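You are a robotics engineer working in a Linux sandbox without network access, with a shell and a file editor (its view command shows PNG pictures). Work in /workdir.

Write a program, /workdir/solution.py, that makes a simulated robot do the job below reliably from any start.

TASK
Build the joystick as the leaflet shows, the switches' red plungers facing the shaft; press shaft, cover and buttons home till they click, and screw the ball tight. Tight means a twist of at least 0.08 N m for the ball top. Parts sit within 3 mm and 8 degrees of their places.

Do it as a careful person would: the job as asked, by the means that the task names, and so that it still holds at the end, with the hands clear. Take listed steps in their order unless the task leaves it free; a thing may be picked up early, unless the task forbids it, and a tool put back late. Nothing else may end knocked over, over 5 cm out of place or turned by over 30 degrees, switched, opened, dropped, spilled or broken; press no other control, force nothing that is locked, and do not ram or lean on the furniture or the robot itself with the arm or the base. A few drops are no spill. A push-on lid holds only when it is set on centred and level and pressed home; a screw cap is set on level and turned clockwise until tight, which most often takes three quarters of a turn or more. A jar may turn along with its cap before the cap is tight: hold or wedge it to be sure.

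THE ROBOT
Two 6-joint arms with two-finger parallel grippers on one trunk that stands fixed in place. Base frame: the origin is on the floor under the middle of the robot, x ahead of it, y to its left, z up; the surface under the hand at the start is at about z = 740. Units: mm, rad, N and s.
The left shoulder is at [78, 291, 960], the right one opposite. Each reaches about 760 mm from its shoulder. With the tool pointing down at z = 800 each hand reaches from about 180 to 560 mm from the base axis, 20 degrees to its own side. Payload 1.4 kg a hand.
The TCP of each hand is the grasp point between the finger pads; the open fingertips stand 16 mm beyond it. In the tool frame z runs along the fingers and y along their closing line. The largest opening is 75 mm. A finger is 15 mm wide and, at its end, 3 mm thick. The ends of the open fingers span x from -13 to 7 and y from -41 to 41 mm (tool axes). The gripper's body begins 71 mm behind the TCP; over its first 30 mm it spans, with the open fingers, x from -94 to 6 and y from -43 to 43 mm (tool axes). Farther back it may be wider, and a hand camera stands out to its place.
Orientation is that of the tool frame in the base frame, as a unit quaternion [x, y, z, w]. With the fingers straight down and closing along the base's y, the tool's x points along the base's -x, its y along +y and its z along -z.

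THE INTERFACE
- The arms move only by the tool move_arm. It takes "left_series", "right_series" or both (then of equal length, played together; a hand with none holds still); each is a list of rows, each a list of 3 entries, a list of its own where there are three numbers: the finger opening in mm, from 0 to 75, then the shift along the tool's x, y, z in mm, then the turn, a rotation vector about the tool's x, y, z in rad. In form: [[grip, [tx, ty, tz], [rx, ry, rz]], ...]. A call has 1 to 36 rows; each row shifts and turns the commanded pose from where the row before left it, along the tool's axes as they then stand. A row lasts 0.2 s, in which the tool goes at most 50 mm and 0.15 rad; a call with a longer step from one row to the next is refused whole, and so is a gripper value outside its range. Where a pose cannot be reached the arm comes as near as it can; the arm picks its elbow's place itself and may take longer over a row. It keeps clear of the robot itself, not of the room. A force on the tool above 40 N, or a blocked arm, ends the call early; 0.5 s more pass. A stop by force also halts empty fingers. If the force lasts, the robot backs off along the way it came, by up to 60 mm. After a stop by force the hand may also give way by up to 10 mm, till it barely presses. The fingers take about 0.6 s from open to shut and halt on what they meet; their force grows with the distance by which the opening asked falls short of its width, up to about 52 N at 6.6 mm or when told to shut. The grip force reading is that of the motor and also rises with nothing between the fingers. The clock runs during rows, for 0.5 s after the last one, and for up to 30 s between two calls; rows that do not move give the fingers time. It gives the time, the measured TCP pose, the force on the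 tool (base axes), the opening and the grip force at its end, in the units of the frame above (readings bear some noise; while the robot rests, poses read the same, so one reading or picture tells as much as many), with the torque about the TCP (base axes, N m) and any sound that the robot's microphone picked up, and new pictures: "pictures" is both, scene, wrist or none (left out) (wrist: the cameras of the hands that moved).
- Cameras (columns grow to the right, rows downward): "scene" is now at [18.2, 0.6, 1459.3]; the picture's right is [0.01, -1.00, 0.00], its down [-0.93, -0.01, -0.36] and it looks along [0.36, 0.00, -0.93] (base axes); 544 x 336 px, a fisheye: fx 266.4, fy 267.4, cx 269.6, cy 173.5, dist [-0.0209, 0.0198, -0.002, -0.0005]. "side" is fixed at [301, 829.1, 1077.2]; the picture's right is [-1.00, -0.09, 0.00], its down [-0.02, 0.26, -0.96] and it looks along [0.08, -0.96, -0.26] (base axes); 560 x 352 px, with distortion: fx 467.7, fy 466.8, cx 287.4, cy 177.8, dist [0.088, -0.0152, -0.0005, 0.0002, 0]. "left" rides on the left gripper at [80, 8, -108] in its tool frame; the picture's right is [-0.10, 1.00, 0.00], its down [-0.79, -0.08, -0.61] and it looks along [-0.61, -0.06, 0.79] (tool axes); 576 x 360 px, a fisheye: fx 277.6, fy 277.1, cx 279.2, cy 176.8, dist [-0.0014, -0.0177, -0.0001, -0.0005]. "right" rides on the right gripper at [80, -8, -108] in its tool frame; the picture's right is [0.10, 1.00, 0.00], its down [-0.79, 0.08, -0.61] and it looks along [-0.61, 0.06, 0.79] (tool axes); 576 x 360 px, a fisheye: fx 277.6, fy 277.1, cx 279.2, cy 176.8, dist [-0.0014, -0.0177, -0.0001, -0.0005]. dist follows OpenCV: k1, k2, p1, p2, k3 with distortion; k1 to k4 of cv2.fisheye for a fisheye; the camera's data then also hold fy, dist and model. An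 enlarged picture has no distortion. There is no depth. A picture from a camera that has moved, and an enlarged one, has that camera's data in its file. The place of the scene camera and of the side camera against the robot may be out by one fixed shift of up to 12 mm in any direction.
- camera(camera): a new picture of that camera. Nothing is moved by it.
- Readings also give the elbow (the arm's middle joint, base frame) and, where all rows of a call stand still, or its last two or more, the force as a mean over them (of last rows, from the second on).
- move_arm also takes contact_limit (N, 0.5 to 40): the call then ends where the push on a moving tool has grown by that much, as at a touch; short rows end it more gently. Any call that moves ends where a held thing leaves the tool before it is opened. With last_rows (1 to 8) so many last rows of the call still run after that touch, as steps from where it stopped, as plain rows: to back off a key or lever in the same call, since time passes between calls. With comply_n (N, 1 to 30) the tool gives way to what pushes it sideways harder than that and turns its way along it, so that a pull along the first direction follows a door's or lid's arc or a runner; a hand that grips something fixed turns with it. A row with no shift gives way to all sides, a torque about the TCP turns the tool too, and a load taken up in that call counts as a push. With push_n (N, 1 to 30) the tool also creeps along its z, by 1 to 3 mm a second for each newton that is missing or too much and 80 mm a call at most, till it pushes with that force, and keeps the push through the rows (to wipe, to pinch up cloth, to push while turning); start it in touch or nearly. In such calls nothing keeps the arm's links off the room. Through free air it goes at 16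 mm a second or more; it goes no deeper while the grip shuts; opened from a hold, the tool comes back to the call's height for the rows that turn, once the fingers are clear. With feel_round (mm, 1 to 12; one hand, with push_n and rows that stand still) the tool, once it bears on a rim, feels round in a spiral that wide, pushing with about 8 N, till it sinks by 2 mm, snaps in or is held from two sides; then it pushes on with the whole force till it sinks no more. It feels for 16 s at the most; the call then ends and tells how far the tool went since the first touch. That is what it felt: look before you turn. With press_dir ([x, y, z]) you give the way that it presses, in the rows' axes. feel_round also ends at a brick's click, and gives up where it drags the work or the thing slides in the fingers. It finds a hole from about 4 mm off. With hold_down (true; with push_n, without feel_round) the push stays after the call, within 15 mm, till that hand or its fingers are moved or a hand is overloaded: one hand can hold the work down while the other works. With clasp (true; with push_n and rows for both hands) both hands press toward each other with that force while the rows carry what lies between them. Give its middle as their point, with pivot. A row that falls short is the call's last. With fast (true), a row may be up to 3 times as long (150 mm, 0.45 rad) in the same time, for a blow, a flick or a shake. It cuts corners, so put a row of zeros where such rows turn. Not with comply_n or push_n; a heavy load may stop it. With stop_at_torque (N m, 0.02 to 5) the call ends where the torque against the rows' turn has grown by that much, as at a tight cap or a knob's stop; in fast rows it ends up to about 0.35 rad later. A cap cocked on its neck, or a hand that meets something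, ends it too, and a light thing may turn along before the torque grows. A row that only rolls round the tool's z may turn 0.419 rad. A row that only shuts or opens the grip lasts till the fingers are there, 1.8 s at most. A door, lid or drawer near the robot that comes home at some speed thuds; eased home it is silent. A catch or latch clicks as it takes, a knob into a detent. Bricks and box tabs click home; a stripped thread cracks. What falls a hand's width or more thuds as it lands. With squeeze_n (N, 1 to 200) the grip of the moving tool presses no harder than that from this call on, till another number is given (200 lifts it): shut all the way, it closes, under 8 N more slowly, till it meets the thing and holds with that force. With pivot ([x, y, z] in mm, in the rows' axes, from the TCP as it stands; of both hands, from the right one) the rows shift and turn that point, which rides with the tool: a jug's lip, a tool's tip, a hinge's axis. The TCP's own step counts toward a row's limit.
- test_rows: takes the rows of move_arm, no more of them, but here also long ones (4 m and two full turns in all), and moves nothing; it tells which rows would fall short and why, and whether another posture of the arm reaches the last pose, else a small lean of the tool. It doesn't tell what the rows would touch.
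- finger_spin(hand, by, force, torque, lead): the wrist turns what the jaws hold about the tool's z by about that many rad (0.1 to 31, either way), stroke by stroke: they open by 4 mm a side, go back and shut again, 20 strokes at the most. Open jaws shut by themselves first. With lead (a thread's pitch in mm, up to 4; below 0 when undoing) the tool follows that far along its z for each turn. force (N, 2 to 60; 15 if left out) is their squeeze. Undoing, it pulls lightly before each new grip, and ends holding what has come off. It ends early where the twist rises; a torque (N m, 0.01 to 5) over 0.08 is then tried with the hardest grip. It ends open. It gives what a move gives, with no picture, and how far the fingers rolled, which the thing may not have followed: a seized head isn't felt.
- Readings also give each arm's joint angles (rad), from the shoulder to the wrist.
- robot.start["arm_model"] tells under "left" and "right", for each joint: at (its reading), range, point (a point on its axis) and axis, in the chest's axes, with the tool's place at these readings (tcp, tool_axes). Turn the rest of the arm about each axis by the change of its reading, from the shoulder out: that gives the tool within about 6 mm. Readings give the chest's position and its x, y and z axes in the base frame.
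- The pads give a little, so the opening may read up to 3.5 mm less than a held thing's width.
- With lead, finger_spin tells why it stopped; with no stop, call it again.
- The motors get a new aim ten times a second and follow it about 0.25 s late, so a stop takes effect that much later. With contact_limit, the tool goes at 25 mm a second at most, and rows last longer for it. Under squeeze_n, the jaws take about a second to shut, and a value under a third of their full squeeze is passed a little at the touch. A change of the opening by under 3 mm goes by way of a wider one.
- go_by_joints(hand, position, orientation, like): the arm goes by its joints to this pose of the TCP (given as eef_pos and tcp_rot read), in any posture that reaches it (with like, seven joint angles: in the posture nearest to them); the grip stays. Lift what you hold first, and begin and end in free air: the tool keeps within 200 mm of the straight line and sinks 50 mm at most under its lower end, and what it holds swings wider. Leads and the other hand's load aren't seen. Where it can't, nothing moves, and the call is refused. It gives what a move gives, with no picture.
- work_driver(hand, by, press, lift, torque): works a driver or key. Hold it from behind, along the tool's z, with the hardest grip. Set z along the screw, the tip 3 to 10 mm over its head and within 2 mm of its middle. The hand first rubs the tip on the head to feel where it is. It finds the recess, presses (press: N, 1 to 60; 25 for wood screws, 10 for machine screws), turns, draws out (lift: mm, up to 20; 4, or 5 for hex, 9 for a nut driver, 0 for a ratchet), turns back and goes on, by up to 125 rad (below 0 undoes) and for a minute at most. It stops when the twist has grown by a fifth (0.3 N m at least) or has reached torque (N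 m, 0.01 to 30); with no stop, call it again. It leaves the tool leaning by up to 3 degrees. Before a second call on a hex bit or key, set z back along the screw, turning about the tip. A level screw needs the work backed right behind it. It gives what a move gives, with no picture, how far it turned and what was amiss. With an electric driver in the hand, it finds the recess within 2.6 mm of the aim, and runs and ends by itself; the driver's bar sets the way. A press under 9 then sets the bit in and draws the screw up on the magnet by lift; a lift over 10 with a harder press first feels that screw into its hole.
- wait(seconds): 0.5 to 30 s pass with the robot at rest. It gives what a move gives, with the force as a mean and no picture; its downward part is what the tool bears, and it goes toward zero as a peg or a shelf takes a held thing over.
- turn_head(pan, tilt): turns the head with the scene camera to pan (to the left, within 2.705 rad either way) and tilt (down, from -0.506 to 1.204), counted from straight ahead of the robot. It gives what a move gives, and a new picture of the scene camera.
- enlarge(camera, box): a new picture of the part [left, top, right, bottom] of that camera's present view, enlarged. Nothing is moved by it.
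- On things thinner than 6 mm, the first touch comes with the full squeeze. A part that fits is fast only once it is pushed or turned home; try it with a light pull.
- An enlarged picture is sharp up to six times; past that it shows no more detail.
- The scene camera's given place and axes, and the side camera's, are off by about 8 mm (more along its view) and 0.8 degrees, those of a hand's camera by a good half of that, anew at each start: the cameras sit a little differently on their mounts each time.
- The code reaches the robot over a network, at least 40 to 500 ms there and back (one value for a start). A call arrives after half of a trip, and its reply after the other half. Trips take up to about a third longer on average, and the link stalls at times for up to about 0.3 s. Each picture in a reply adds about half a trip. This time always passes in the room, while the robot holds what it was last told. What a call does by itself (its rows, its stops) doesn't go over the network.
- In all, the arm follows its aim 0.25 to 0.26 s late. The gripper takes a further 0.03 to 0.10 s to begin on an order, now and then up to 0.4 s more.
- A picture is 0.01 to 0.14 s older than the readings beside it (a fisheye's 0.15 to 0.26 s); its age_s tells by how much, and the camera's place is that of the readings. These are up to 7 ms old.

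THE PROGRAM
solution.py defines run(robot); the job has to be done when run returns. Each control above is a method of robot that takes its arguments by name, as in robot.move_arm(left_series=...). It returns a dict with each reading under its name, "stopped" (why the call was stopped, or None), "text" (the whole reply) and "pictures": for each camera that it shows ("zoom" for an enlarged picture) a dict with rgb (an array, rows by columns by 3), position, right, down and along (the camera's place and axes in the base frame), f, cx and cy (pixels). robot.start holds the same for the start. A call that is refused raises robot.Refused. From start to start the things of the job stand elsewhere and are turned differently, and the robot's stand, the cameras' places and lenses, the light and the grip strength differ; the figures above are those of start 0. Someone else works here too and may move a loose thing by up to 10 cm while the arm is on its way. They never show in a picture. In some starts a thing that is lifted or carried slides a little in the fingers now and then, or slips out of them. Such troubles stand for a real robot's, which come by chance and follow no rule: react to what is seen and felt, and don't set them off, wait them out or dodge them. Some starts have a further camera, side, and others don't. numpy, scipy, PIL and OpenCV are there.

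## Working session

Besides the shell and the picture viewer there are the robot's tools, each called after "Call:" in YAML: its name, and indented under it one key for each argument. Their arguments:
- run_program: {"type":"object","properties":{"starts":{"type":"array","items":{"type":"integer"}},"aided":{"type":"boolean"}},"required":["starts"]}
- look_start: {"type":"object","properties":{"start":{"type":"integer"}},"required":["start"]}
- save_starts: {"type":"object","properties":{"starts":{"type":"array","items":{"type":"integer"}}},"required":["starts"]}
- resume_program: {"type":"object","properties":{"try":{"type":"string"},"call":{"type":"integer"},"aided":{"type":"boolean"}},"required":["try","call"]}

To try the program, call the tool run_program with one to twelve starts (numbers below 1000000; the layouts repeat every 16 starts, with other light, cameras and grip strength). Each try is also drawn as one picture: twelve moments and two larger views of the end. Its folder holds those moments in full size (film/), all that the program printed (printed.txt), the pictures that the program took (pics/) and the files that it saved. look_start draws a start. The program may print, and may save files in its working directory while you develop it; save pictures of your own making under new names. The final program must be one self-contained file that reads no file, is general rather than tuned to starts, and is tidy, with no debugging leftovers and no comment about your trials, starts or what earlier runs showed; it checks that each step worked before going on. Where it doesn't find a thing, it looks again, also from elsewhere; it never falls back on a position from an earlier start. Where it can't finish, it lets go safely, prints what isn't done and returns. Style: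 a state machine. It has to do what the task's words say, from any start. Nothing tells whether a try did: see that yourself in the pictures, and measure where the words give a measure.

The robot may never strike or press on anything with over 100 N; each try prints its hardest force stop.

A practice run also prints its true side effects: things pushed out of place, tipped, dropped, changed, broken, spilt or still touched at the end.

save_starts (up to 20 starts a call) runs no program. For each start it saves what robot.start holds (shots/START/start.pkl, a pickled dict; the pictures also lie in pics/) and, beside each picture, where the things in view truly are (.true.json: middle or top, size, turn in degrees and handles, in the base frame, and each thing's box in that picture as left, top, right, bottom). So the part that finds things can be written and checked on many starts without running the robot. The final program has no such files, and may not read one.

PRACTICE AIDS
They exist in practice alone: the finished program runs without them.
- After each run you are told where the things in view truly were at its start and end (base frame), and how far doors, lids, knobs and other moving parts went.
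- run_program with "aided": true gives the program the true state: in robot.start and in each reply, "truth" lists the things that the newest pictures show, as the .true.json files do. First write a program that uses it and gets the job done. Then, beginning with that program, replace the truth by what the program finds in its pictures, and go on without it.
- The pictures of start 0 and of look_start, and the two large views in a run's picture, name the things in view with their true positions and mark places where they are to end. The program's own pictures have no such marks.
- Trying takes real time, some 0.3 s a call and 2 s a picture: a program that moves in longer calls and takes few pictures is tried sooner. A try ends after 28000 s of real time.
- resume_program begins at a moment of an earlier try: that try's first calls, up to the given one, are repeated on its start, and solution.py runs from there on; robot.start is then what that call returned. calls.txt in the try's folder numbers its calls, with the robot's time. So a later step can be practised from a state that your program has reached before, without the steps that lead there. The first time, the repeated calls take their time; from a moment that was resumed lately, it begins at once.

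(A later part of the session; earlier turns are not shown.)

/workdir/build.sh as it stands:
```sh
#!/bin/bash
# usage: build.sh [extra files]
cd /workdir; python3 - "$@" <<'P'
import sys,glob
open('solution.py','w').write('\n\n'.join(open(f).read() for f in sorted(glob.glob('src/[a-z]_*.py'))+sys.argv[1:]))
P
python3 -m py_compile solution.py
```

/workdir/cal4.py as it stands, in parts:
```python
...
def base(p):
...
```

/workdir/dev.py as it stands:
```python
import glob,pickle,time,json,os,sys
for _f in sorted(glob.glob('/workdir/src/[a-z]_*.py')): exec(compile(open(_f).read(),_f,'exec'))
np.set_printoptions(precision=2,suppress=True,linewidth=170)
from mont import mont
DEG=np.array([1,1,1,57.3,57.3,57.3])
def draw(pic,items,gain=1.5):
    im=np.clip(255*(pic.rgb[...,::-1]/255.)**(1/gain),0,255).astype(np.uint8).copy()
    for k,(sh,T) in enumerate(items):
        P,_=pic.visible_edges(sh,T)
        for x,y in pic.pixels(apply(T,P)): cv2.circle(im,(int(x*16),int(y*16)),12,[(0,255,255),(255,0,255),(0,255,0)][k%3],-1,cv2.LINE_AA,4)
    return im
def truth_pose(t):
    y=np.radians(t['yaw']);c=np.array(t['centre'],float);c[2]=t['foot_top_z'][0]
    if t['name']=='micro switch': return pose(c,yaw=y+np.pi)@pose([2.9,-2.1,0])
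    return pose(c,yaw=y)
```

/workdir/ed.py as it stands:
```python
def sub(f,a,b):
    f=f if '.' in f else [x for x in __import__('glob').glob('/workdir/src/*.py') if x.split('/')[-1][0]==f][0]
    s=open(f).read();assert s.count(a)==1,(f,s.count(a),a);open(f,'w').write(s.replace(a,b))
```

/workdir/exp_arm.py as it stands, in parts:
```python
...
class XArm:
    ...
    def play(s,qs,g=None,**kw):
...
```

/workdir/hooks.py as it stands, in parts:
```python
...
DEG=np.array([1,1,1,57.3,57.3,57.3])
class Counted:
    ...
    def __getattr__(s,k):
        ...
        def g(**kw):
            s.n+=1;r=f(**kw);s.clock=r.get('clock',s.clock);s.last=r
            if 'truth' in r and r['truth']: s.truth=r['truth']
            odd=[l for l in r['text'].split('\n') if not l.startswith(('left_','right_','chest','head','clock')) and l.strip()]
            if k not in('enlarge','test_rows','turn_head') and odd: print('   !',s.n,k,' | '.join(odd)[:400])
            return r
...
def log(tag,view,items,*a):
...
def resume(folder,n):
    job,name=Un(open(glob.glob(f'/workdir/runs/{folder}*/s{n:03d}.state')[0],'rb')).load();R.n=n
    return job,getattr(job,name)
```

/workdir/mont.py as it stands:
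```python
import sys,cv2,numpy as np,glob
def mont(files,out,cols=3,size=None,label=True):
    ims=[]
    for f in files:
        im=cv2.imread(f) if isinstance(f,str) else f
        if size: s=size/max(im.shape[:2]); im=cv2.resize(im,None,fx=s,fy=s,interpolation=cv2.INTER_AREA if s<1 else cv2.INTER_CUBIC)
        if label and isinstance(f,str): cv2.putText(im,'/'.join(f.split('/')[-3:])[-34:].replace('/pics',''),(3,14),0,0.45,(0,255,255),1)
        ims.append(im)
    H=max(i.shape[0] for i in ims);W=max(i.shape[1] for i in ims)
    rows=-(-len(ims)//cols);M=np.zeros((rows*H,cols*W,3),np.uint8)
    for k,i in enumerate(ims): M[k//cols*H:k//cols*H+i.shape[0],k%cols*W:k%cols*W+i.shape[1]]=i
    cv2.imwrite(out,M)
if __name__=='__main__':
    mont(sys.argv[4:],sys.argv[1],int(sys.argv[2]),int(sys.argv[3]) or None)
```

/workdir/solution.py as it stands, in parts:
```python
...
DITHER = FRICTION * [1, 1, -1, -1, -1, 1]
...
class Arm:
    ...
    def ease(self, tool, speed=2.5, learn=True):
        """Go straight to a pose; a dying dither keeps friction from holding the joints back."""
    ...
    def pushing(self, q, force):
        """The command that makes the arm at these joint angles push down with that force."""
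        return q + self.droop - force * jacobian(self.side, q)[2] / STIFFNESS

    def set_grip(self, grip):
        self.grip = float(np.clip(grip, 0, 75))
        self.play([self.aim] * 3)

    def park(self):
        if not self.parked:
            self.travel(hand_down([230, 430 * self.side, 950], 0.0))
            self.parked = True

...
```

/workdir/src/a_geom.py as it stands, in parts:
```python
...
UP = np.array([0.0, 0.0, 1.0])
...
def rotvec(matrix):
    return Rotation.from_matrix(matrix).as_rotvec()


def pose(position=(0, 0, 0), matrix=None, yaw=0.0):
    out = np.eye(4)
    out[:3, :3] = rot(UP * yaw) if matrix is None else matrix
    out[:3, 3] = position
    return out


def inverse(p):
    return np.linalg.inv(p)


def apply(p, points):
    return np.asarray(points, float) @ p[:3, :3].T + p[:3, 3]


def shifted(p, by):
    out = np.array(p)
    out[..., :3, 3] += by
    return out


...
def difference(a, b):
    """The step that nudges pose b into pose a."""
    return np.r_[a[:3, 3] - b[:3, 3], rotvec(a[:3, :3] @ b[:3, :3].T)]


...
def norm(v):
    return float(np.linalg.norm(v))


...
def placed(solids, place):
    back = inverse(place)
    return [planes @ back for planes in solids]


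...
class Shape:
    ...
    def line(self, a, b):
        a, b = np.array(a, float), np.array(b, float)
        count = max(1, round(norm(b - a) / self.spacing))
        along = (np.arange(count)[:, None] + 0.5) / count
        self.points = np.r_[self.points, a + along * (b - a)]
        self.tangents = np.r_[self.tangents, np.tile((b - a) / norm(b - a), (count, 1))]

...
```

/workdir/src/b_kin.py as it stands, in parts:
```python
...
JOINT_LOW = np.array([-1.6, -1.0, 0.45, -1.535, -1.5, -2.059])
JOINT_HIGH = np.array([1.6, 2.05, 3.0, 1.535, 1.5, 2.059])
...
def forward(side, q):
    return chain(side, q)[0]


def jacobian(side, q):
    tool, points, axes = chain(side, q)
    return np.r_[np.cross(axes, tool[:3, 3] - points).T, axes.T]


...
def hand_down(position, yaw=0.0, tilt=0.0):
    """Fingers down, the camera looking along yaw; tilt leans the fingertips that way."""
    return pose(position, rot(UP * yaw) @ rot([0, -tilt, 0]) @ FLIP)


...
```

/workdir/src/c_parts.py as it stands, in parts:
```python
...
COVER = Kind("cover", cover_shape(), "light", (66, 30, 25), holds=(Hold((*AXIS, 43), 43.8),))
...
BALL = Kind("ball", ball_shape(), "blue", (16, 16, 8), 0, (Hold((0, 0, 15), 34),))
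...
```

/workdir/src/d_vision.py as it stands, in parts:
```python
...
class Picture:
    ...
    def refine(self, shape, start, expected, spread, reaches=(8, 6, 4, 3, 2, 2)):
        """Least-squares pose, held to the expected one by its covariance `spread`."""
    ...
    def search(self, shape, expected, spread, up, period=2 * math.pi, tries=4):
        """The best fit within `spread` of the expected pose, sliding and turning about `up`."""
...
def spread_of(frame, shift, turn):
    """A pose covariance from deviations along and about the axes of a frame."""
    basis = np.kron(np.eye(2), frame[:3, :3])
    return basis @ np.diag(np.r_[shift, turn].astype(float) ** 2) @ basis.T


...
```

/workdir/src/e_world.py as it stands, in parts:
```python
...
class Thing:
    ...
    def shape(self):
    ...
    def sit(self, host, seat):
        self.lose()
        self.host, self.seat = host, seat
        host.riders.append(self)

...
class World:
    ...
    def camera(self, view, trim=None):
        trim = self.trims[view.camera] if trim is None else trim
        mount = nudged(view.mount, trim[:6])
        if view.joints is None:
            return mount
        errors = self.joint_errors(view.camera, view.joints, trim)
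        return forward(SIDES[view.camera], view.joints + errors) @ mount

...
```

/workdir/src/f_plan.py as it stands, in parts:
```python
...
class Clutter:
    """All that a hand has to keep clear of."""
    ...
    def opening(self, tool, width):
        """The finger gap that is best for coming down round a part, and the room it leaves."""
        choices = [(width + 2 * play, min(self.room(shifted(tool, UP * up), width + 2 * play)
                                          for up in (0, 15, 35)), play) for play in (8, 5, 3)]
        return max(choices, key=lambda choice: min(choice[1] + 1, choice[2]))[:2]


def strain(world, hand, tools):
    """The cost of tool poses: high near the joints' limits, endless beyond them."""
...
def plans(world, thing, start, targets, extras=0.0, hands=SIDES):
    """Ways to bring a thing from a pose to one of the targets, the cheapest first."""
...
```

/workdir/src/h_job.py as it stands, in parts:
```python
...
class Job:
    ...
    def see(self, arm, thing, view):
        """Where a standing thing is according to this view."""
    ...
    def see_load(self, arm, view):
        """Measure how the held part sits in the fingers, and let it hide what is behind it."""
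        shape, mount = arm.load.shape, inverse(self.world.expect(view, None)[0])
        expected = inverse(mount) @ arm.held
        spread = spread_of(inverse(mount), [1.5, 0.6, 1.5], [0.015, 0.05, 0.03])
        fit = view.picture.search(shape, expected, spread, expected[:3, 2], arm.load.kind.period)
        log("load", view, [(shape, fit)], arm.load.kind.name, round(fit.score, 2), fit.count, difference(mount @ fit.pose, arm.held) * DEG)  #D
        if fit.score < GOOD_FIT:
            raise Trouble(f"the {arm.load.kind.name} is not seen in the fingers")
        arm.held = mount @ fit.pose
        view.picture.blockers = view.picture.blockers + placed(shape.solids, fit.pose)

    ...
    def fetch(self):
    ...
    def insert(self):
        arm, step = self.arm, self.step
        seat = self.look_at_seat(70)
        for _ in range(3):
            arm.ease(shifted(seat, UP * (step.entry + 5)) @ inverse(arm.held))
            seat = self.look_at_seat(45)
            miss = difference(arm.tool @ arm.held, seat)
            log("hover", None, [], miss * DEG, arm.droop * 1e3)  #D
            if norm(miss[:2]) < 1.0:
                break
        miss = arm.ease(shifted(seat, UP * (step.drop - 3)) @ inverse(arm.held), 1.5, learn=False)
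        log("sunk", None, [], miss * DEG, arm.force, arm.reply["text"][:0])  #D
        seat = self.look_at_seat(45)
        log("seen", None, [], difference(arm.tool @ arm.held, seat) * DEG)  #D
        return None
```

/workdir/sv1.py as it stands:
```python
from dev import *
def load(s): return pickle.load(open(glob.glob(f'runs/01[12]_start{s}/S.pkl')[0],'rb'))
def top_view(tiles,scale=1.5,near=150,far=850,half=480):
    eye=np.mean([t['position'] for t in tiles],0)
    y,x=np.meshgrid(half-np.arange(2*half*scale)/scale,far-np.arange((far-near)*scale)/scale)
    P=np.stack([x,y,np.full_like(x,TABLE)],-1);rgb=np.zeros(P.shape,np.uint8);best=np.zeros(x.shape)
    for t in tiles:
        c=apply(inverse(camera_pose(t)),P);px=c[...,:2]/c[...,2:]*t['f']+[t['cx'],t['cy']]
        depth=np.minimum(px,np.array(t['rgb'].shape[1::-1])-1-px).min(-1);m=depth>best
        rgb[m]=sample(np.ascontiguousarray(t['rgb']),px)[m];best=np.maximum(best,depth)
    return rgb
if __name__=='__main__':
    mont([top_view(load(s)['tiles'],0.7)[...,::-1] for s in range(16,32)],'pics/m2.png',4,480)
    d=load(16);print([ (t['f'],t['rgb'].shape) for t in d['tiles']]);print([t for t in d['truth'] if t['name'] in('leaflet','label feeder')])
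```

```bash
cd /workdir && sed -i "s/if not l.startswith(('left_','right_','chest','head','clock'))/if 'joints allow' not in l and not l.startswith(('left_','right_','chest','head','clock'))/" hooks.py && grep -v "joints allow" runs/016*/printed.txt | head -12; ls runs/016*; python3 mont.py pics/m2.png 3 520 runs/016*/v0{03,19,26,33,39}*.jpg
```

```text
== prepare call 0 clock 0 real 0
  3 calibrate left 1.0
  5 calibrate left 0.98
  8 calibrate right 0.99
 10 calibrate right 0.98
== survey call 11 clock 12 real 16
 17 survey ['shaft']
 19 see base 0.83 1001 [ -6.7 -12.8   2.1  -0.6  -0.2  -2.7]
 22 see base 0.84 1000 [-0.9 -5.6  2.  -1.1  0.7  0.2]
== choose call 22 clock 54 real 88
 22 plan switch 1 right (0, 2.1, 8) 0.0 1.96 [ 225.5 -127.2  740. ]
== fetch call 22 clock 54 real 90
calls.txt
film
film.png
pics
printed.txt
s000.state
s011.state
s022.state
s029.state
s030.state
solution.py
v003_calibrate.jpg
v003_calibrate.pkl
v005_calibrate.jpg
v005_calibrate.pkl
v008_calibrate.jpg
v008_calibrate.pkl
v010_calibrate.jpg
v010_calibrate.pkl
v017_survey.jpg
v019_see.jpg
v019_see.pkl
v022_see.jpg
v022_see.pkl
v024_see.jpg
v024_see.pkl
v026_see.jpg
v026_see.pkl
v031_load.jpg
v031_load.pkl
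v031_see.jpg
v031_see.pkl
v033_load.jpg
v033_load.pkl
v033_see.jpg
v033_see.pkl
v035_load.jpg
v035_load.pkl
v035_see.jpg
v035_see.pkl
v037_load.jpg
v037_load.pkl
v037_see.jpg
v037_see.pkl
v039_load.jpg
v039_load.pkl
v039_see.jpg
v039_see.pkl
```

View /workdir/pics/m2.png

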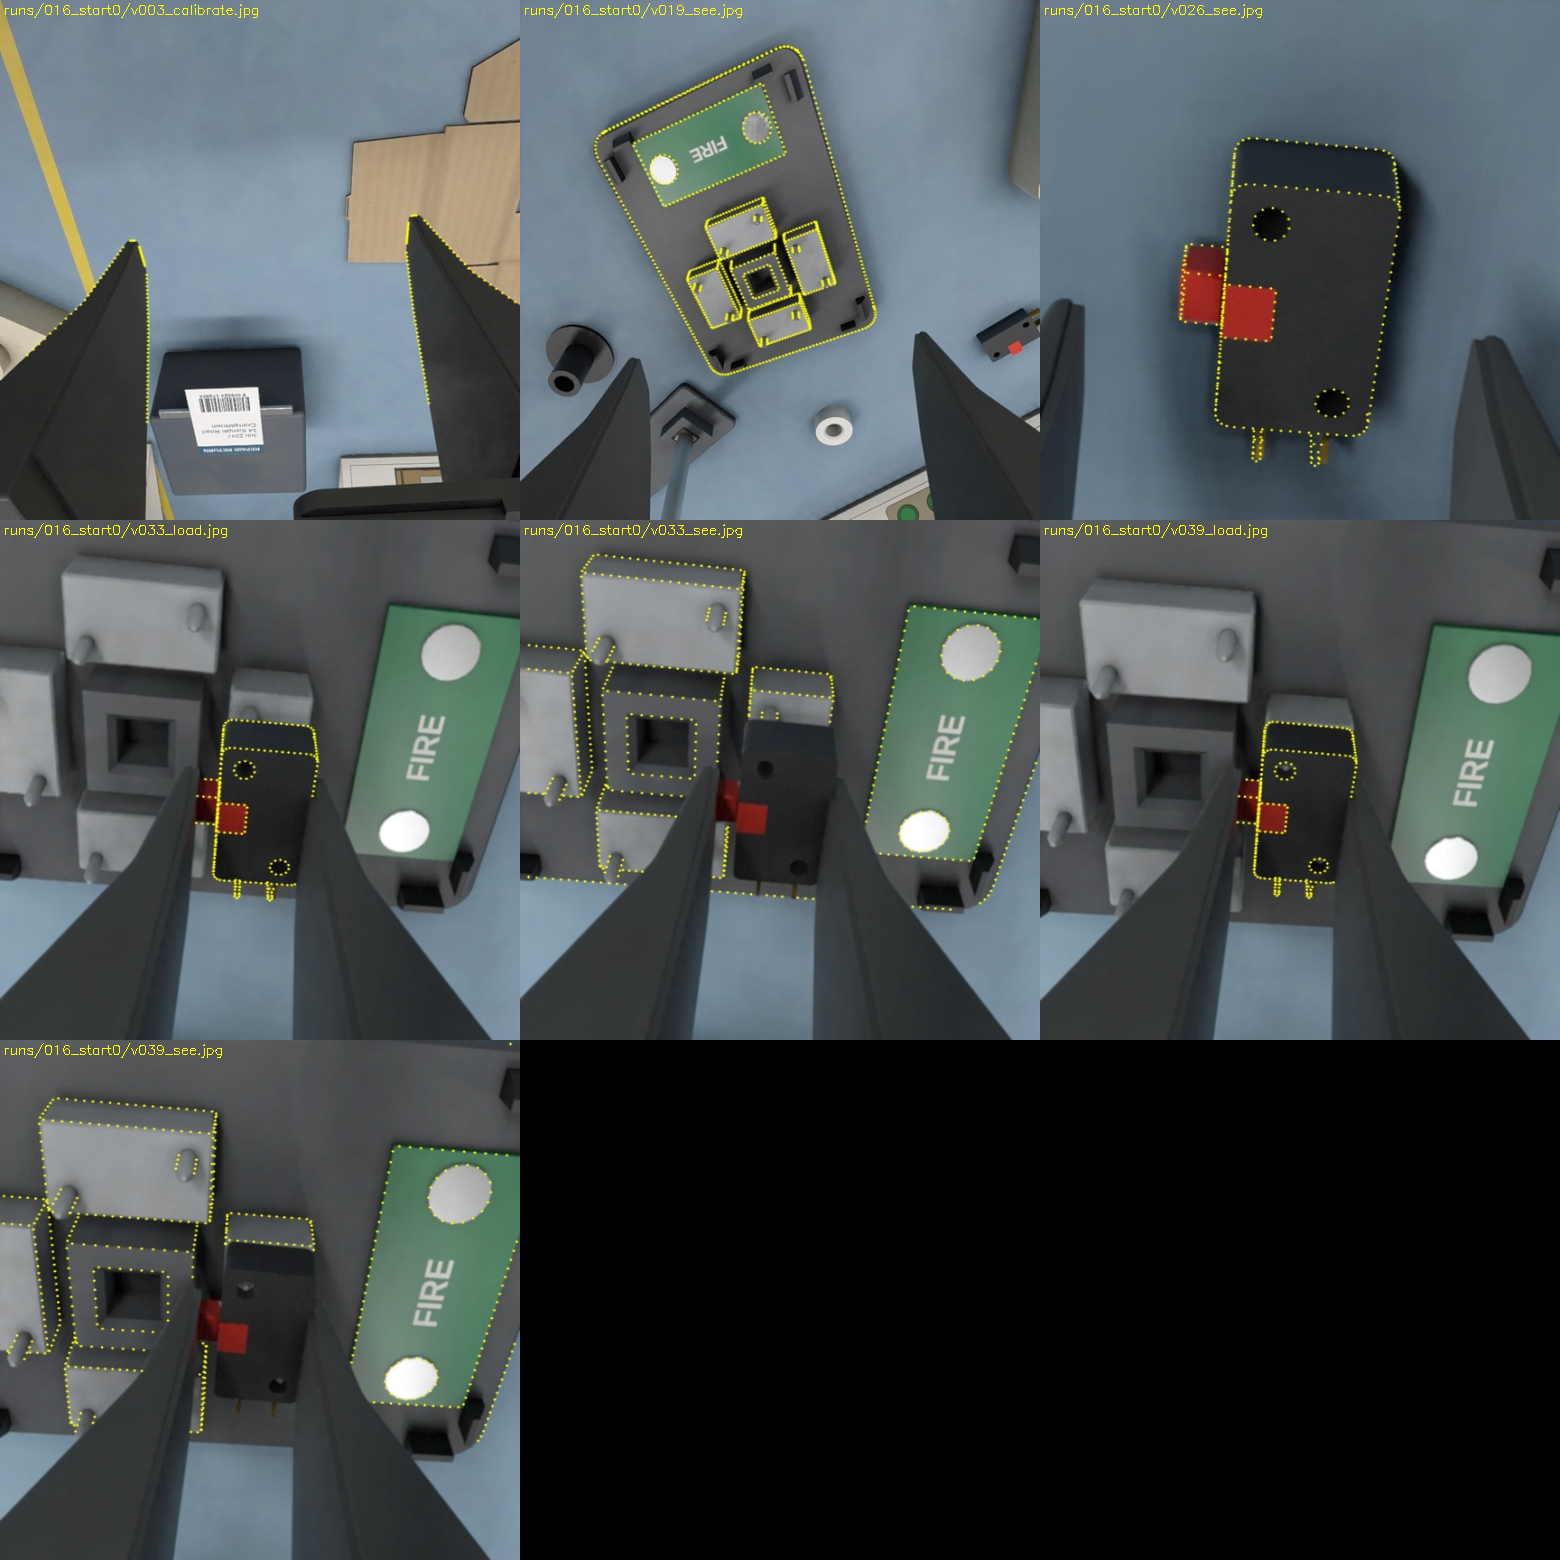

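```bash
cd /workdir && python3 - <<'E'
from ed import sub
sub('h','''        fit = view.picture.search(shape, expected, spread, expected[:3, 2], arm.load.kind.period)
''','''        fit = view.picture.search(shape, expected, spread, expected[:3, 2], arm.load.kind.period)
        wide = difference(mount @ fit.pose, arm.held)  #D
        if abs((mount @ fit.pose - arm.held)[2, 3]) < 2.2:
            spread = spread_of(inverse(mount), [1.0, 0.5, 0.06], [0.01, 0.02, 0.01])
            fit = view.picture.refine(shape, fit.pose, expected, spread, (4, 3, 2, 2))
''')
sub('h','''difference(mount @ fit.pose, arm.held) * DEG)  #D''','''difference(mount @ fit.pose, arm.held) * DEG, wide[2])  #D''')
sub('h','''        log("seen", None, [], difference(arm.tool @ arm.held, seat) * DEG)  #D
        return None
''','''        log("seen", None, [], difference(arm.tool @ arm.held, seat) * DEG)  #D
        self.seen = seat
        return self.screw if step.kind is BALL else self.press

    def screw(self):
        return None

    def press(self):
        arm, step = self.arm, self.step
        q = arm.q
        for force in ([] if step.drop else [5] + [f for f in (12, 20, 30) if f <= step.press]):
            aim = arm.pushing(q, force)
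            arm.play([*np.linspace(arm.aim, aim, 4)[1:], *[aim + DITHER * k for k in (1.5, -1.5, 1, -1, 0)]])
            log("press", None, [], force, difference(arm.tool @ arm.held, self.seen) * DEG, arm.force)  #D
        arm.play([*np.linspace(arm.aim, arm.pushing(arm.q, 1), 5)[1:]])
        return self.release

    def release(self):
        arm, step = self.arm, self.step
        gap = Clutter(self.world).opening(arm.tool, self.plan.hold.width)[0]
        arm.set_grip(gap)
        arm.load = None
        arm.ease(shifted(arm.tool, UP * (step.entry - step.drop + 12)), 5, learn=False)
        return self.check

    def check(self):
        arm, step, part = self.arm, self.step, self.part
        view = arm.view(apply(self.base.pose, self.seat[:3, 3]), 80 if part.kind is COVER else 45)
        back, picture = inverse(self.world.camera(view)), view.picture
        expected = back @ self.base.pose @ self.seat
        own = picture.blockers
        picture.blockers = own + placed(part.kind.shape.solids, expected)
        try:
            seat = self.see(arm, self.base, view) @ self.seat
        except Trouble:
            seat = self.base.pose @ self.seat
        expected = inverse(self.world.camera(view)) @ seat
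        picture.blockers = own
        spread = spread_of(expected, [0.5, 0.5, 4], [0.02, 0.02, 0.03])
        fit = picture.search(part.kind.shape, expected, spread, expected[:3, 2], part.kind.period)
        log("check", view, [(part.kind.shape, fit)], step.name, fit.score, difference(inverse(expected) @ fit.pose, pose()) * DEG)  #D
        part.sit(self.base, self.seat)
        step.part = part
        truth(self.robot)  #D
        return self.choose
''')
E
cat >> hooks.py <<'E'
def truth(R):
    if 'truth' not in R.start: return
    b=[t for t in R.truth if t['name']=='joystick base']
    c=b[0]['centre'] if b else None
    print('   T',[(t['name'],t['centre'],t['yaw'],t['tilt'],t['foot_top_z']) for t in R.truth if c is None or norm(np.subtract(t['centre'],c)[:2])<60])
E
cat > go.py <<'E'
def run(robot):
    global R
    R=Counted(robot);job,st=resume('016',30);job.run(st)
E
./build.sh hooks.py go.py
```

```text
(no output)
```

Call:
resume_program:
  try: "016_start0"
  call: 30
  aided: true

```text
start 0: the program crashed; ended at 160 s after 35 calls; force stops 0; side effects: none; picture: runs/017_start0/film.png
truly, at the start (base frame, mm): joystick base middle [356.0, 22.0, 756.0], turned -113.0 degrees; micro switch middle [246.0, -57.0, 745.0], turned 68.0 degrees; micro switch middle [225.0, -131.0, 745.0], turned 61.0 degrees; micro switch middle [498.0, 88.0, 745.0], turned 84.0 degrees; micro switch middle [212.0, 12.0, 745.0], turned -93.0 degrees; actuator ring middle [476.0, -25.0, 746.0], turned -29.0 degrees; dust sleeve middle [334.0, -97.0, 756.0], turned -6.0 degrees; steel shaft middle [411.0, -91.0, 791.0], turned -89.0 degrees; joystick cover middle [430.0, 205.0, 764.0], turned 142.0 degrees; fire button middle [231.0,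 74.0, 754.0], turned -118.0 degrees; fire button middle [248.0, 221.0, 754.0], turned -172.0 degrees; ball top middle [296.0, -184.0, 757.0], turned 57.0 degrees; parts holder middle [412.0, -118.0, 748.0], turned -89.0 degrees; address label middle [463.0, 385.0, 815.0], turned -90.0 degrees; label feeder middle [507.0, 385.0, 777.0], turned -90.0 degrees; leaflet middle [657.0, 70.0, 873.0], turned -96.0 degrees
truly, at the end (base frame, mm): joystick base middle [356.0, 22.0, 756.0], turned -113.0 degrees; micro switch middle [246.0, -57.0, 745.0], turned 68.0 degrees; micro switch middle [351.0, 28.0, 769.0], turned 67.0 degrees; micro switch middle [360.0, -4.0, 769.0], turned 157.0 degrees; micro switch middle [212.0, 12.0, 745.0], turned -93.0 degrees; actuator ring middle [476.0, -25.0, 746.0], turned -29.0 degrees; dust sleeve middle [334.0, -97.0, 756.0], turned -6.0 degrees; steel shaft middle [411.0, -91.0, 791.0], turned -89.0 degrees; joystick cover middle [430.0, 205.0, 764.0], turned 142.0 degrees; fire button middle [231.0, 74.0, 754.0], turned -118.0 degrees; fire button middle [248.0, 221.0, 754.0], turned -172.0 degrees; ball top middle [296.0, -184.0, 757.0], turned 57.0 degrees; parts holder middle [412.0, -118.0, 748.0], turned -89.0 degrees; leaflet middle [657.0, 70.0, 873.0], turned -96.0 degrees; address label middle [463.0, 385.0, 815.0], turned -90.0 degrees
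truly, parts that move: brown mailer right inner wall turns from 90 (shut) to 0 (open) degrees: 0 at the start, 0 to 0 on the way, 0 at the end; brown mailer right wall top turns from 90 (shut) to 0 (open) degrees: 0 at the start, 0 to 0 on the way, 0 at the end; brown mailer right front ear turns from 90 (shut) to 0 (open) degrees: -0 at the start, -0 to -0 on the way, -0 at the end; brown mailer right outer wall turns from 90 (shut) to 0 (open) degrees: -0 at the start, -0 to -0 on the way, -0 at the end
ock 103 real 124
 44 plan switch 2 left (0, 2.1, 8) 0.0 2.28 [499.9  89.2 740. ]
== fetch call 44 clock 103 real 126
 47 see switch 0.83 350 [-0.5  1.6 -1.2  0.3 -0.4  0. ]
 49 see switch 0.76 347 [-1.2 -1.1 -0.6  0.3  0.1  0.1]
 50 down [-1.   0.3 -0.3  0.2  0.3 -0.2] [ 2.3  2.2  0.7 -1.6  0.2  1.7]
 51 grip 19.5 20.2 [-0.9  0.8 -0.5  0.2  0.3 -0.2]
 52 lifted 19.5 [ 1.3 -0.9 -2.2]
== carry call 52 clock 126 real 157
== insert call 53 clock 130 real 163
 54 load switch 0.89 328 [-0.3 -0.2  0.   0.1 -0.1  0.1] 0.66
 54 see base 0.78 861 [ 1.1 -2.5  1.3 -0.4 -0.4 -0. ]
 56 load switch 0.75 335 [-0.   0.  -0.  -0.   0.1 -0.3] -0.04
 56 see base 0.75 639 [ 0.2 -0.1  0.7 -0.1  0.2 -0.2]
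 56 hover [ 0.7  0.2 14.6 -0.1 -0.2  0.5] [ 0.7  2.   0.8 -2.   1.   2.9]
 57 sunk [-0.7  0.2  3.1 -0.1  0.2  0. ] [ 0.1 -0.8  2.3] 
 58 load switch 0.77 333 [ 0. -0. -0. -0.  0. -0.] 0.11
 58 see base 0.72 579 [ 0.1  0.3  0.3 -0.2  0.3 -0.9]
 58 seen [-0.4 -0.2  0.1  0.3 -0.   0.8]
== press call 58 clock 142 real 191
 59 press 5 [-0.6  0.1 -0.3  0.4 -0.   0.7] [-0.7  1.4  5.5]
== release call 60 clock 147 real 202
== check call 62 clock 152 real 207
 63 see base 0.6 610 [-0.1  1.2  1.  -0.4 -0.1 -0.5]
 63 check switch 2 0.77 [ 0.2 -0.4 -0.3  0.1  0.4  0.7]
   T [('joystick base', [356.0, 22.0, 756.0], -113.0, 0, [740.0, 773.0]), ('micro switch', [351.0, 28.0, 769.0], 67.0, 0, [764.0, 774.0]), ('micro switch', [360.0, -4.0, 769.0], 157.0, 0, [764.0, 774.0])]
== choose call 63 clock 152 real 211
 63 plan switch 3 left (-2.9, 0, 8) 0.0 2.98 [217.5  18.6 740. ]
== fetch call 63 clock 152 real 213
 65 see switch 0.09 295 [ 3.5 -5.3  2.9 -0.5 -0.3  3.3]
Traceback (most recent call last):
  File "solution.py", line 1556, in run
    R=Counted(robot);job,st=resume('016',30);job.run(st)
                                             ~~~~~~~^^^^
  File "solution.py", line 1320, in run
    state = state()
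  File "solution.py", line 1415, in fetch
    self.see(arm, carrier, arm.view(part.place[:3, 3], 45 if carrier.kind.margin else 80))
    ~~~~~~~~^^^^^^^^^^^^^^^^^^^^^^^^^^^^^^^^^^^^^^^^^^^^^^^^^^^^^^^^^^^^^^^^^^^^^^^^^^^^^^
  File "solution.py", line 1345, in see
    raise Trouble(f"the {thing.kind.name} is not where it was")
<run_path>.Trouble: the switch is not where it was
```

```bash
cd /workdir && head -22 runs/017*/printed.txt | cut -c1-220; python3 mont.py pics/m2.png 3 520 runs/017*/v0{63,65}*.jpg
```

```text
== insert call 30 clock 0 real 67
 31 load switch 0.78 257 [-0.2 -0.   0.   0.4  0.9 -0.2] 1.97
 31 see base 0.87 857 [-3.2  1.4  0.2  0.1  0.1  0.3]
 33 load switch 0.71 289 [-0.4 -0.1  0.   0.2 -0.1  0.2] 0.92
 33 see base 0.86 556 [ 0.6  0.9  0.4  0.3  0.  -0. ]
 33 hover [-1.9 -0.8 13.6 -0.2 -0.1 -0. ] [ 1.1 -1.2  0.1 -0.4 -0.5  2.3]
 35 load switch 0.73 280 [-0.1 -0.3  0.   0.2 -0.3 -0.6] -0.04
 35 see base 0.85 544 [ 0.6  1.   0.4  0.2 -0.1 -0.1]
 35 hover [-1.1 -0.6 15.1  0.1 -0.2  0.8] [ 0.2 -0.  -1.  -1.7 -0.7  1.9]
 37 load switch 0.76 281 [ 0.1  0.2  0.  -0.2 -0.   0.5] 0.94
 37 see base 0.85 585 [ 0.3  0.  -0.3  0.1  0.1 -0. ]
 37 hover [ 0.1  0.5 15.8  0.3  0.  -0.5] [ 0.7  1.8 -2.3 -1.2 -1.1  1.8]
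 38 sunk [ 0.   0.   4.7 -0.1 -0.  -0.1] [-1.2 -2.8  1.9] 
 39 load switch 0.78 280 [-0.1 -0.   0.  -0.1  0.1  0.2] 0.86
 39 see base 0.83 497 [ 0.6 -0.1 -0.4  0.1 -0.1 -0.1]
 39 seen [-0.3  0.2  1.8 -0.3  0.2 -0.3]
== press call 39 clock 94 real 108
 40 press 5 [-0.3  0.2  1.4 -0.3  0.2 -0.3] [-0.2  1.   5.8]
== release call 41 clock 99 real 116
== check call 43 clock 103 real 121
 44 see base 0.86 531 [ 0.1  0.2  0.1  0.  -0.  -0.1]
 44 check switch 1 0.82 [-0.8 -0.5  0.6  0.2  0.1 -0.3]
```

View /workdir/pics/m2.png

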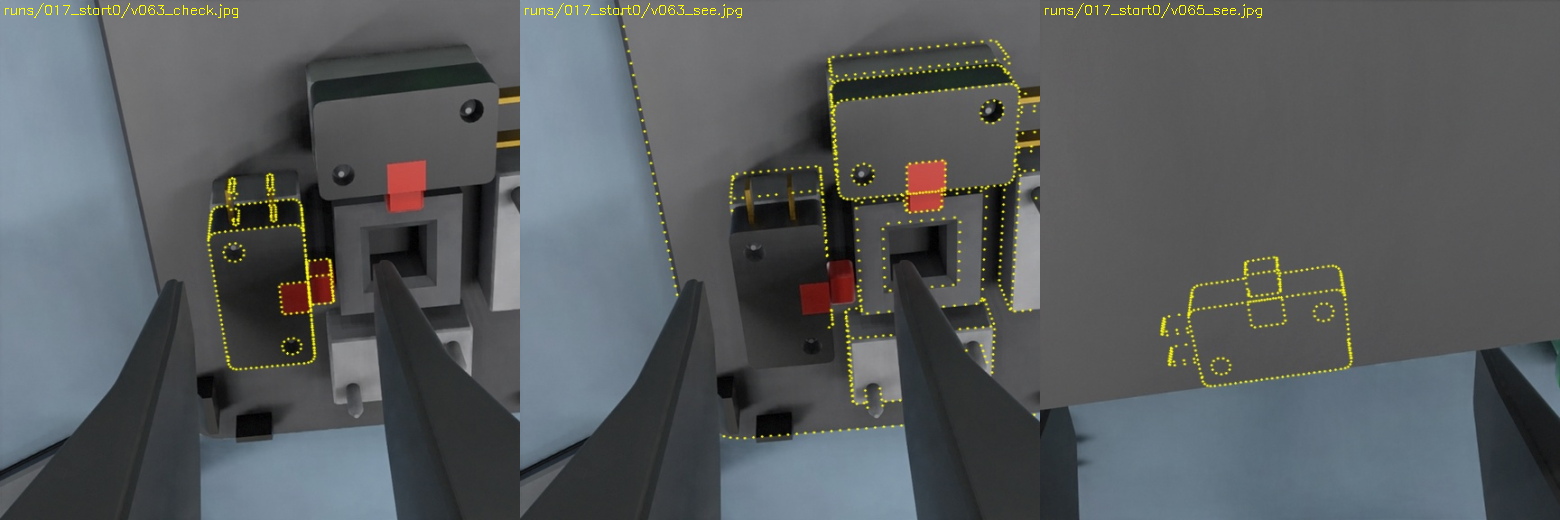

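```bash
cd /workdir && export OMP_NUM_THREADS=1 && cat > t1.py <<'E'
import sv1
from dev import *
d=pickle.load(open(glob.glob('runs/017*/v065_see.pkl')[0],'rb'));C=d['read'];print(C[:3,3])
for px in [(0,404*576/520),(575,342*576/520)]:
    r=C[:3,:3]@np.r_[(np.array(px)-d['centre'])/d['f'],1]
    print([(C[:3,3]+r*(z-C[2,3])/r[2]) for z in(830,850,870)])
for s in(16,17,20,28):
    p=top_view(sv1.load(s)['tiles'],xs=(50,400));C=p.read;g=cv2.GaussianBlur(p.rgb.astype(np.float32),(0,0),1.5)
    if s in(16,28): cv2.imwrite(f'/tmp/p{s}.png',p.rgb[...,::-1])
    col=g[:,600:700].mean(1);e=np.abs(np.diff(col,axis=0)).sum(1);k=np.argsort(-e)[:6]
    print(C[:3,3],sorted(set((400-k/1.4).round())))
E
python3 t1.py; python3 mont.py pics/m2.png 2 700 /tmp/p16.png /tmp/p28.png start0/pics/000_side.png runs/017_start0/film/$(ls runs/017_start0/film | tail -1)
```

```text
[135.3  28.9 900.4]
[array([176.7 ,  -3.54, 830.  ]), array([164.94,   5.68, 850.  ]), array([153.18,  14.89, 870.  ])]
[array([179.37,  45.29, 830.  ]), array([166.85,  40.63, 850.  ]), array([154.33,  35.98, 870.  ])]
[  31.6   -0.  1469.9] [np.float64(117.0), np.float64(118.0), np.float64(119.0), np.float64(172.0), np.float64(173.0), np.float64(174.0)]
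[  31.6   -0.  1469.8] [np.float64(117.0), np.float64(118.0), np.float64(119.0), np.float64(179.0), np.float64(180.0), np.float64(292.0)]
[  31.6   -0.2 1469.9] [np.float64(118.0), np.float64(119.0), np.float64(238.0), np.float64(239.0), np.float64(240.0)]
[  31.6    0.1 1469.8] [np.float64(116.0), np.float64(117.0), np.float64(118.0), np.float64(325.0), np.float64(326.0)][ WARN:0@1.020] global loadsave.cpp:1063 imwrite_ Unsupported depth image for selected encoder is fallbacked to CV_8U.
```

View /workdir/pics/m2.png

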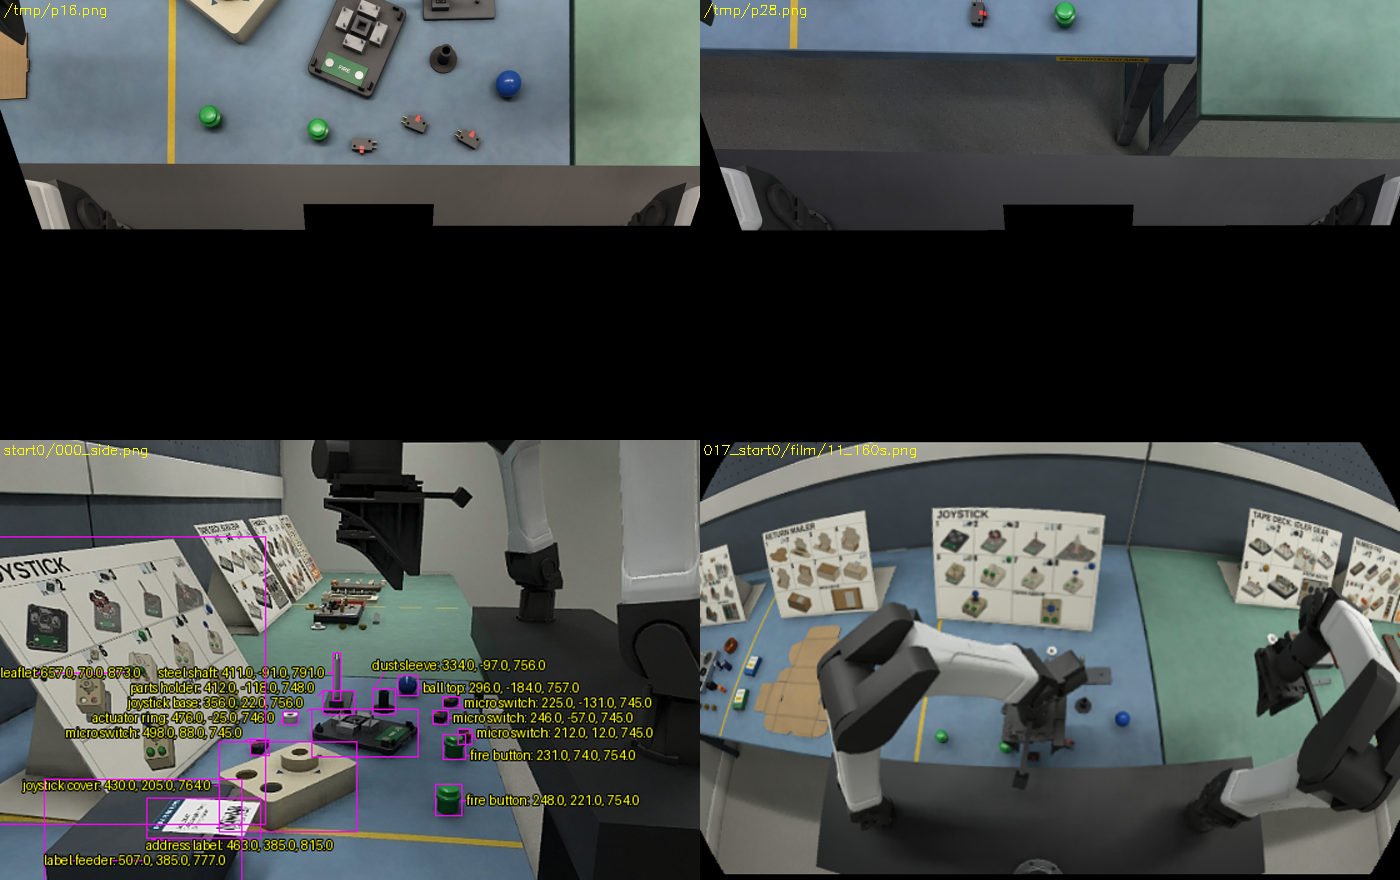

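```bash
cd /workdir && python3 - <<'E'
import pickle,glob,sys
sys.path.insert(0,'.')
import sv1
for s in range(16,32):
    t=sv1.load(s)['truth'];print(s%16,[(x['name'][-6:],x['centre'][:2],x['yaw']) for x in t if x['centre'][0]<275 and abs(x['centre'][1])<400])
E
cat > go.py <<'E'
def run(robot):
    global R
    R=Counted(robot);job,st=resume('016',22);a=job.arms['left'];job.arms['right'].park()
    for y in(0,200):
      for tilt in(0,-0.25):
        o=f'y{y} t{tilt}'
        for yaw in range(-150,151,30):
            ok='-'
            for x in(205,215,225,240,260,280):
                T=hand_down([x,y,758],math.radians(yaw),tilt)
                if not np.isfinite(strain(job.world,'left',T)): ok='j';continue
                d=inverse(forward(1,a.aim))@T
                r=robot.test_rows(left_series=[[30,d[:3,3].tolist(),rotvec(d[:3,:3]).tolist()]])
                if 'every row' in r['text']: ok=x;break
            o+=f' {yaw}:{ok}'
        print(o)
    b=job.base;job.part=b;job.plan=next(plans(job.world,b,b.pose,[b.pose]));print(job.plan.hand,job.plan.hold)
    job.fetch();a=job.arm
    r=R.move_arm(**{a.hand+'_series':[[0,[0,0,0],[0,0,0]]]*3},pictures='scene');print(a.gap,r[a.hand+'_wrist_force'],[t for t in r['truth'] if 'base' in t['name']])
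    a.play(a.line(shifted(a.tool,UP*15),4)+a.droop)
    r=R.move_arm(**{a.hand+'_series':[[0,[0,0,0],[0,0,0]]]*3},pictures='scene');print(a.gap,r[a.hand+'_wrist_force'],[t for t in r['truth'] if 'base' in t['name']])
E
./build.sh hooks.py go.py
```

```text
0 [('switch', [246.0, -57.0], 68.0), ('switch', [225.0, -131.0], 61.0), ('switch', [212.0, 12.0], -93.0), ('button', [231.0, 74.0], -118.0), ('button', [248.0, 221.0], -172.0)]
1 [('switch', [224.0, 42.0], 11.0), ('button', [234.0, 172.0], 147.0), ('button', [247.0, 238.0], -52.0)]
2 [('switch', [223.0, -58.0], -155.0)]
3 []
4 []
5 [('switch', [242.0, -109.0], -54.0), ('switch', [245.0, -307.0], -126.0), ('r ring', [238.0, -224.0], 55.0), ('button', [245.0, 46.0], -40.0)]
6 [('button', [274.0, 149.0], 106.0)]
7 []
8 []
9 [('switch', [241.0, -130.0], 62.0), ('switch', [272.0, 136.0], 49.0), ('ll top', [246.0, -31.0], 107.0)]
10 []
11 [('button', [266.0, 273.0], 68.0)]
12 []
13 []
14 [('switch', [232.0, -16.0], 99.0), ('switch', [249.0, -185.0], -93.0), ('switch', [229.0, 47.0], -122.0)]
15 [('r ring', [219.0, -4.0], 117.0), ('sleeve', [216.0, -61.0], -10.0)]
```

Call:
resume_program:
  try: "016_start0"
  call: 22
  aided: true

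```text
start 0: the program crashed; ended at 54 s after 1 calls; force stops 0; side effects: none; picture: runs/018_start0/film.png
truly, at the start (base frame, mm): joystick base middle [356.0, 22.0, 756.0], turned -113.0 degrees; micro switch middle [246.0, -57.0, 745.0], turned 68.0 degrees; micro switch middle [225.0, -131.0, 745.0], turned 61.0 degrees; micro switch middle [498.0, 88.0, 745.0], turned 84.0 degrees; micro switch middle [212.0, 12.0, 745.0], turned -93.0 degrees; actuator ring middle [476.0, -25.0, 746.0], turned -29.0 degrees; dust sleeve middle [334.0, -97.0, 756.0], turned -6.0 degrees; steel shaft middle [411.0, -91.0, 791.0], turned -89.0 degrees; joystick cover middle [430.0, 205.0, 764.0], turned 142.0 degrees; fire button middle [231.0, 74.0, 754.0], turned -118.0 degrees; fire button middle [248.0, 221.0, 754.0], turned -172.0 degrees; ball top middle [296.0, -184.0, 757.0], turned 57.0 degrees; parts holder middle [412.0, -118.0, 748.0], turned -89.0 degrees; address label middle [463.0, 385.0, 815.0], turned -90.0 degrees; label feeder middle [507.0, 385.0, 777.0], turned -90.0 degrees; leaflet middle [657.0, 70.0, 873.0], turned -96.0 degrees
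truly, at the end (base frame, mm): joystick base middle [356.0, 22.0, 756.0], turned -113.0 degrees; micro switch middle [246.0, -57.0, 745.0], turned 68.0 degrees; micro switch middle [225.0, -131.0, 745.0], turned 61.0 degrees; micro switch middle [498.0, 88.0, 745.0], turned 84.0 degrees; micro switch middle [212.0, 12.0, 745.0], turned -93.0 degrees; actuator ring middle [476.0, -25.0, 746.0], turned -29.0 degrees; dust sleeve middle [334.0, -97.0, 756.0], turned -6.0 degrees; steel shaft middle [411.0, -91.0, 791.0], turned -89.0 degrees; joystick cover middle [430.0, 205.0, 764.0], turned 142.0 degrees; fire button middle [231.0, 74.0, 754.0], turned -118.0 degrees; fire button middle [248.0, 221.0, 754.0], turned -172.0 degrees; ball top middle [296.0, -184.0, 757.0], turned 57.0 degrees; parts holder middle [412.0, -118.0, 748.0], turned -89.0 degrees; brown mailer right inner wall middle [324.0, 506.0, 741.0], turned to 0.0 degrees (shut 90.0, open 0.0); brown mailer right wall top middle [324.0, 535.0, 741.0], turned to 0.0 degrees (shut 90.0, open 0.0); brown mailer right front ear middle [247.0, 573.0, 741.0], turned to -0.0 degrees (shut 90.0, open 0.0)
truly, parts that move: brown mailer right inner wall turns from 90 (shut) to 0 (open) degrees: 0 at the start, 0 to 0 on the way, 0 at the end; brown mailer right wall top turns from 90 (shut) to 0 (open) degrees: 0 at the start, 0 to 0 on the way, 0 at the end; brown mailer right front ear turns from 90 (shut) to 0 (open) degrees: -0 at the start, -0 to -0 on the way, -0 at the end; brown mailer right outer wall turns from 90 (shut) to 0 (open) degrees: -0 at the start, -0 to -0 on the way, -0 at the end
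Traceback (most recent call last):
  File "solution.py", line 1556, in run
    R=Counted(robot);job,st=resume('016',22);a=job.arms['left'];job.arms['right'].park()
                                                                ~~~~~~~~~~~~~~~~~~~~~~^^
  File "solution.py", line 1252, in park
    self.travel(hand_down([230, 430 * self.side, 950], 0.0))
    ~~~~~~~~~~~^^^^^^^^^^^^^^^^^^^^^^^^^^^^^^^^^^^^^^^^^^^^^
  File "solution.py", line 1229, in travel
    self.play([q + self.droop for q in path + path[-1:]])
    ~~~~~~~~~^^^^^^^^^^^^^^^^^^^^^^^^^^^^^^^^^^^^^^^^^^^^
  File "solution.py", line 1204, in play
    self.take(self.robot.move_arm(**series, **options))
              ~~~~~~~~~~~~~~~~~~~^^^^^^^^^^^^^^^^^^^^^
  File "solution.py", line 1515, in g
    s.n+=1;r=f(**kw);s.clock=r.get('clock',s.clock);s.last=r
             ~^^^^^^
Refused: row 1 steps farther than a row can; nothing moved
```

```bash
cd /workdir && python3 - <<'E'
from ed import sub
sub('g','''        rows, last = [], forward(self.side, self.aim)
        for aim in np.clip(aims, JOINT_LOW + 0.005, JOINT_HIGH - 0.005):
            step = jacobian(self.side, (self.aim + aim) / 2) @ (aim - self.aim)
            count = max(1, math.ceil(max(norm(step[:3]) / 42, norm(step[3:]) / 0.13)))
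            for q in np.linspace(self.aim, aim, count + 1)[1:]:
                following = forward(self.side, q)
                step = inverse(last) @ following
                rows.append([self.grip, step[:3, 3].tolist(), rotvec(step[:3, :3]).tolist()])
                last = following
            self.aim = aim
''','''        rows = []
        for aim in np.clip(aims, JOINT_LOW + 0.005, JOINT_HIGH - 0.005):
            rows += self.rows(self.aim, aim)
            self.aim = aim
''')
sub('g','''    def play(self, aims, **options):
        """Command these joint angles one after the other, in as few rows as is allowed."""
''','''    def rows(self, start, end, count=1):
        """The fewest rows that lead from one set of joint angles to another."""
        tools = [forward(self.side, q) for q in np.linspace(start, end, count + 1)]
        steps = [inverse(a) @ b for a, b in zip(tools, tools[1:])]
        rows = [[self.grip, step[:3, 3].tolist(), rotvec(step[:3, :3]).tolist()] for step in steps]
        excess = max(max(norm(shift) / 45, norm(turn) / 0.14) for _, shift, turn in rows)
        return rows if excess <= 1 else self.rows(start, end, math.ceil(count * excess))

    def play(self, aims, **options):
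        """Command these joint angles one after the other."""
''')
E
./build.sh hooks.py go.py
```

```text
(no output)
```

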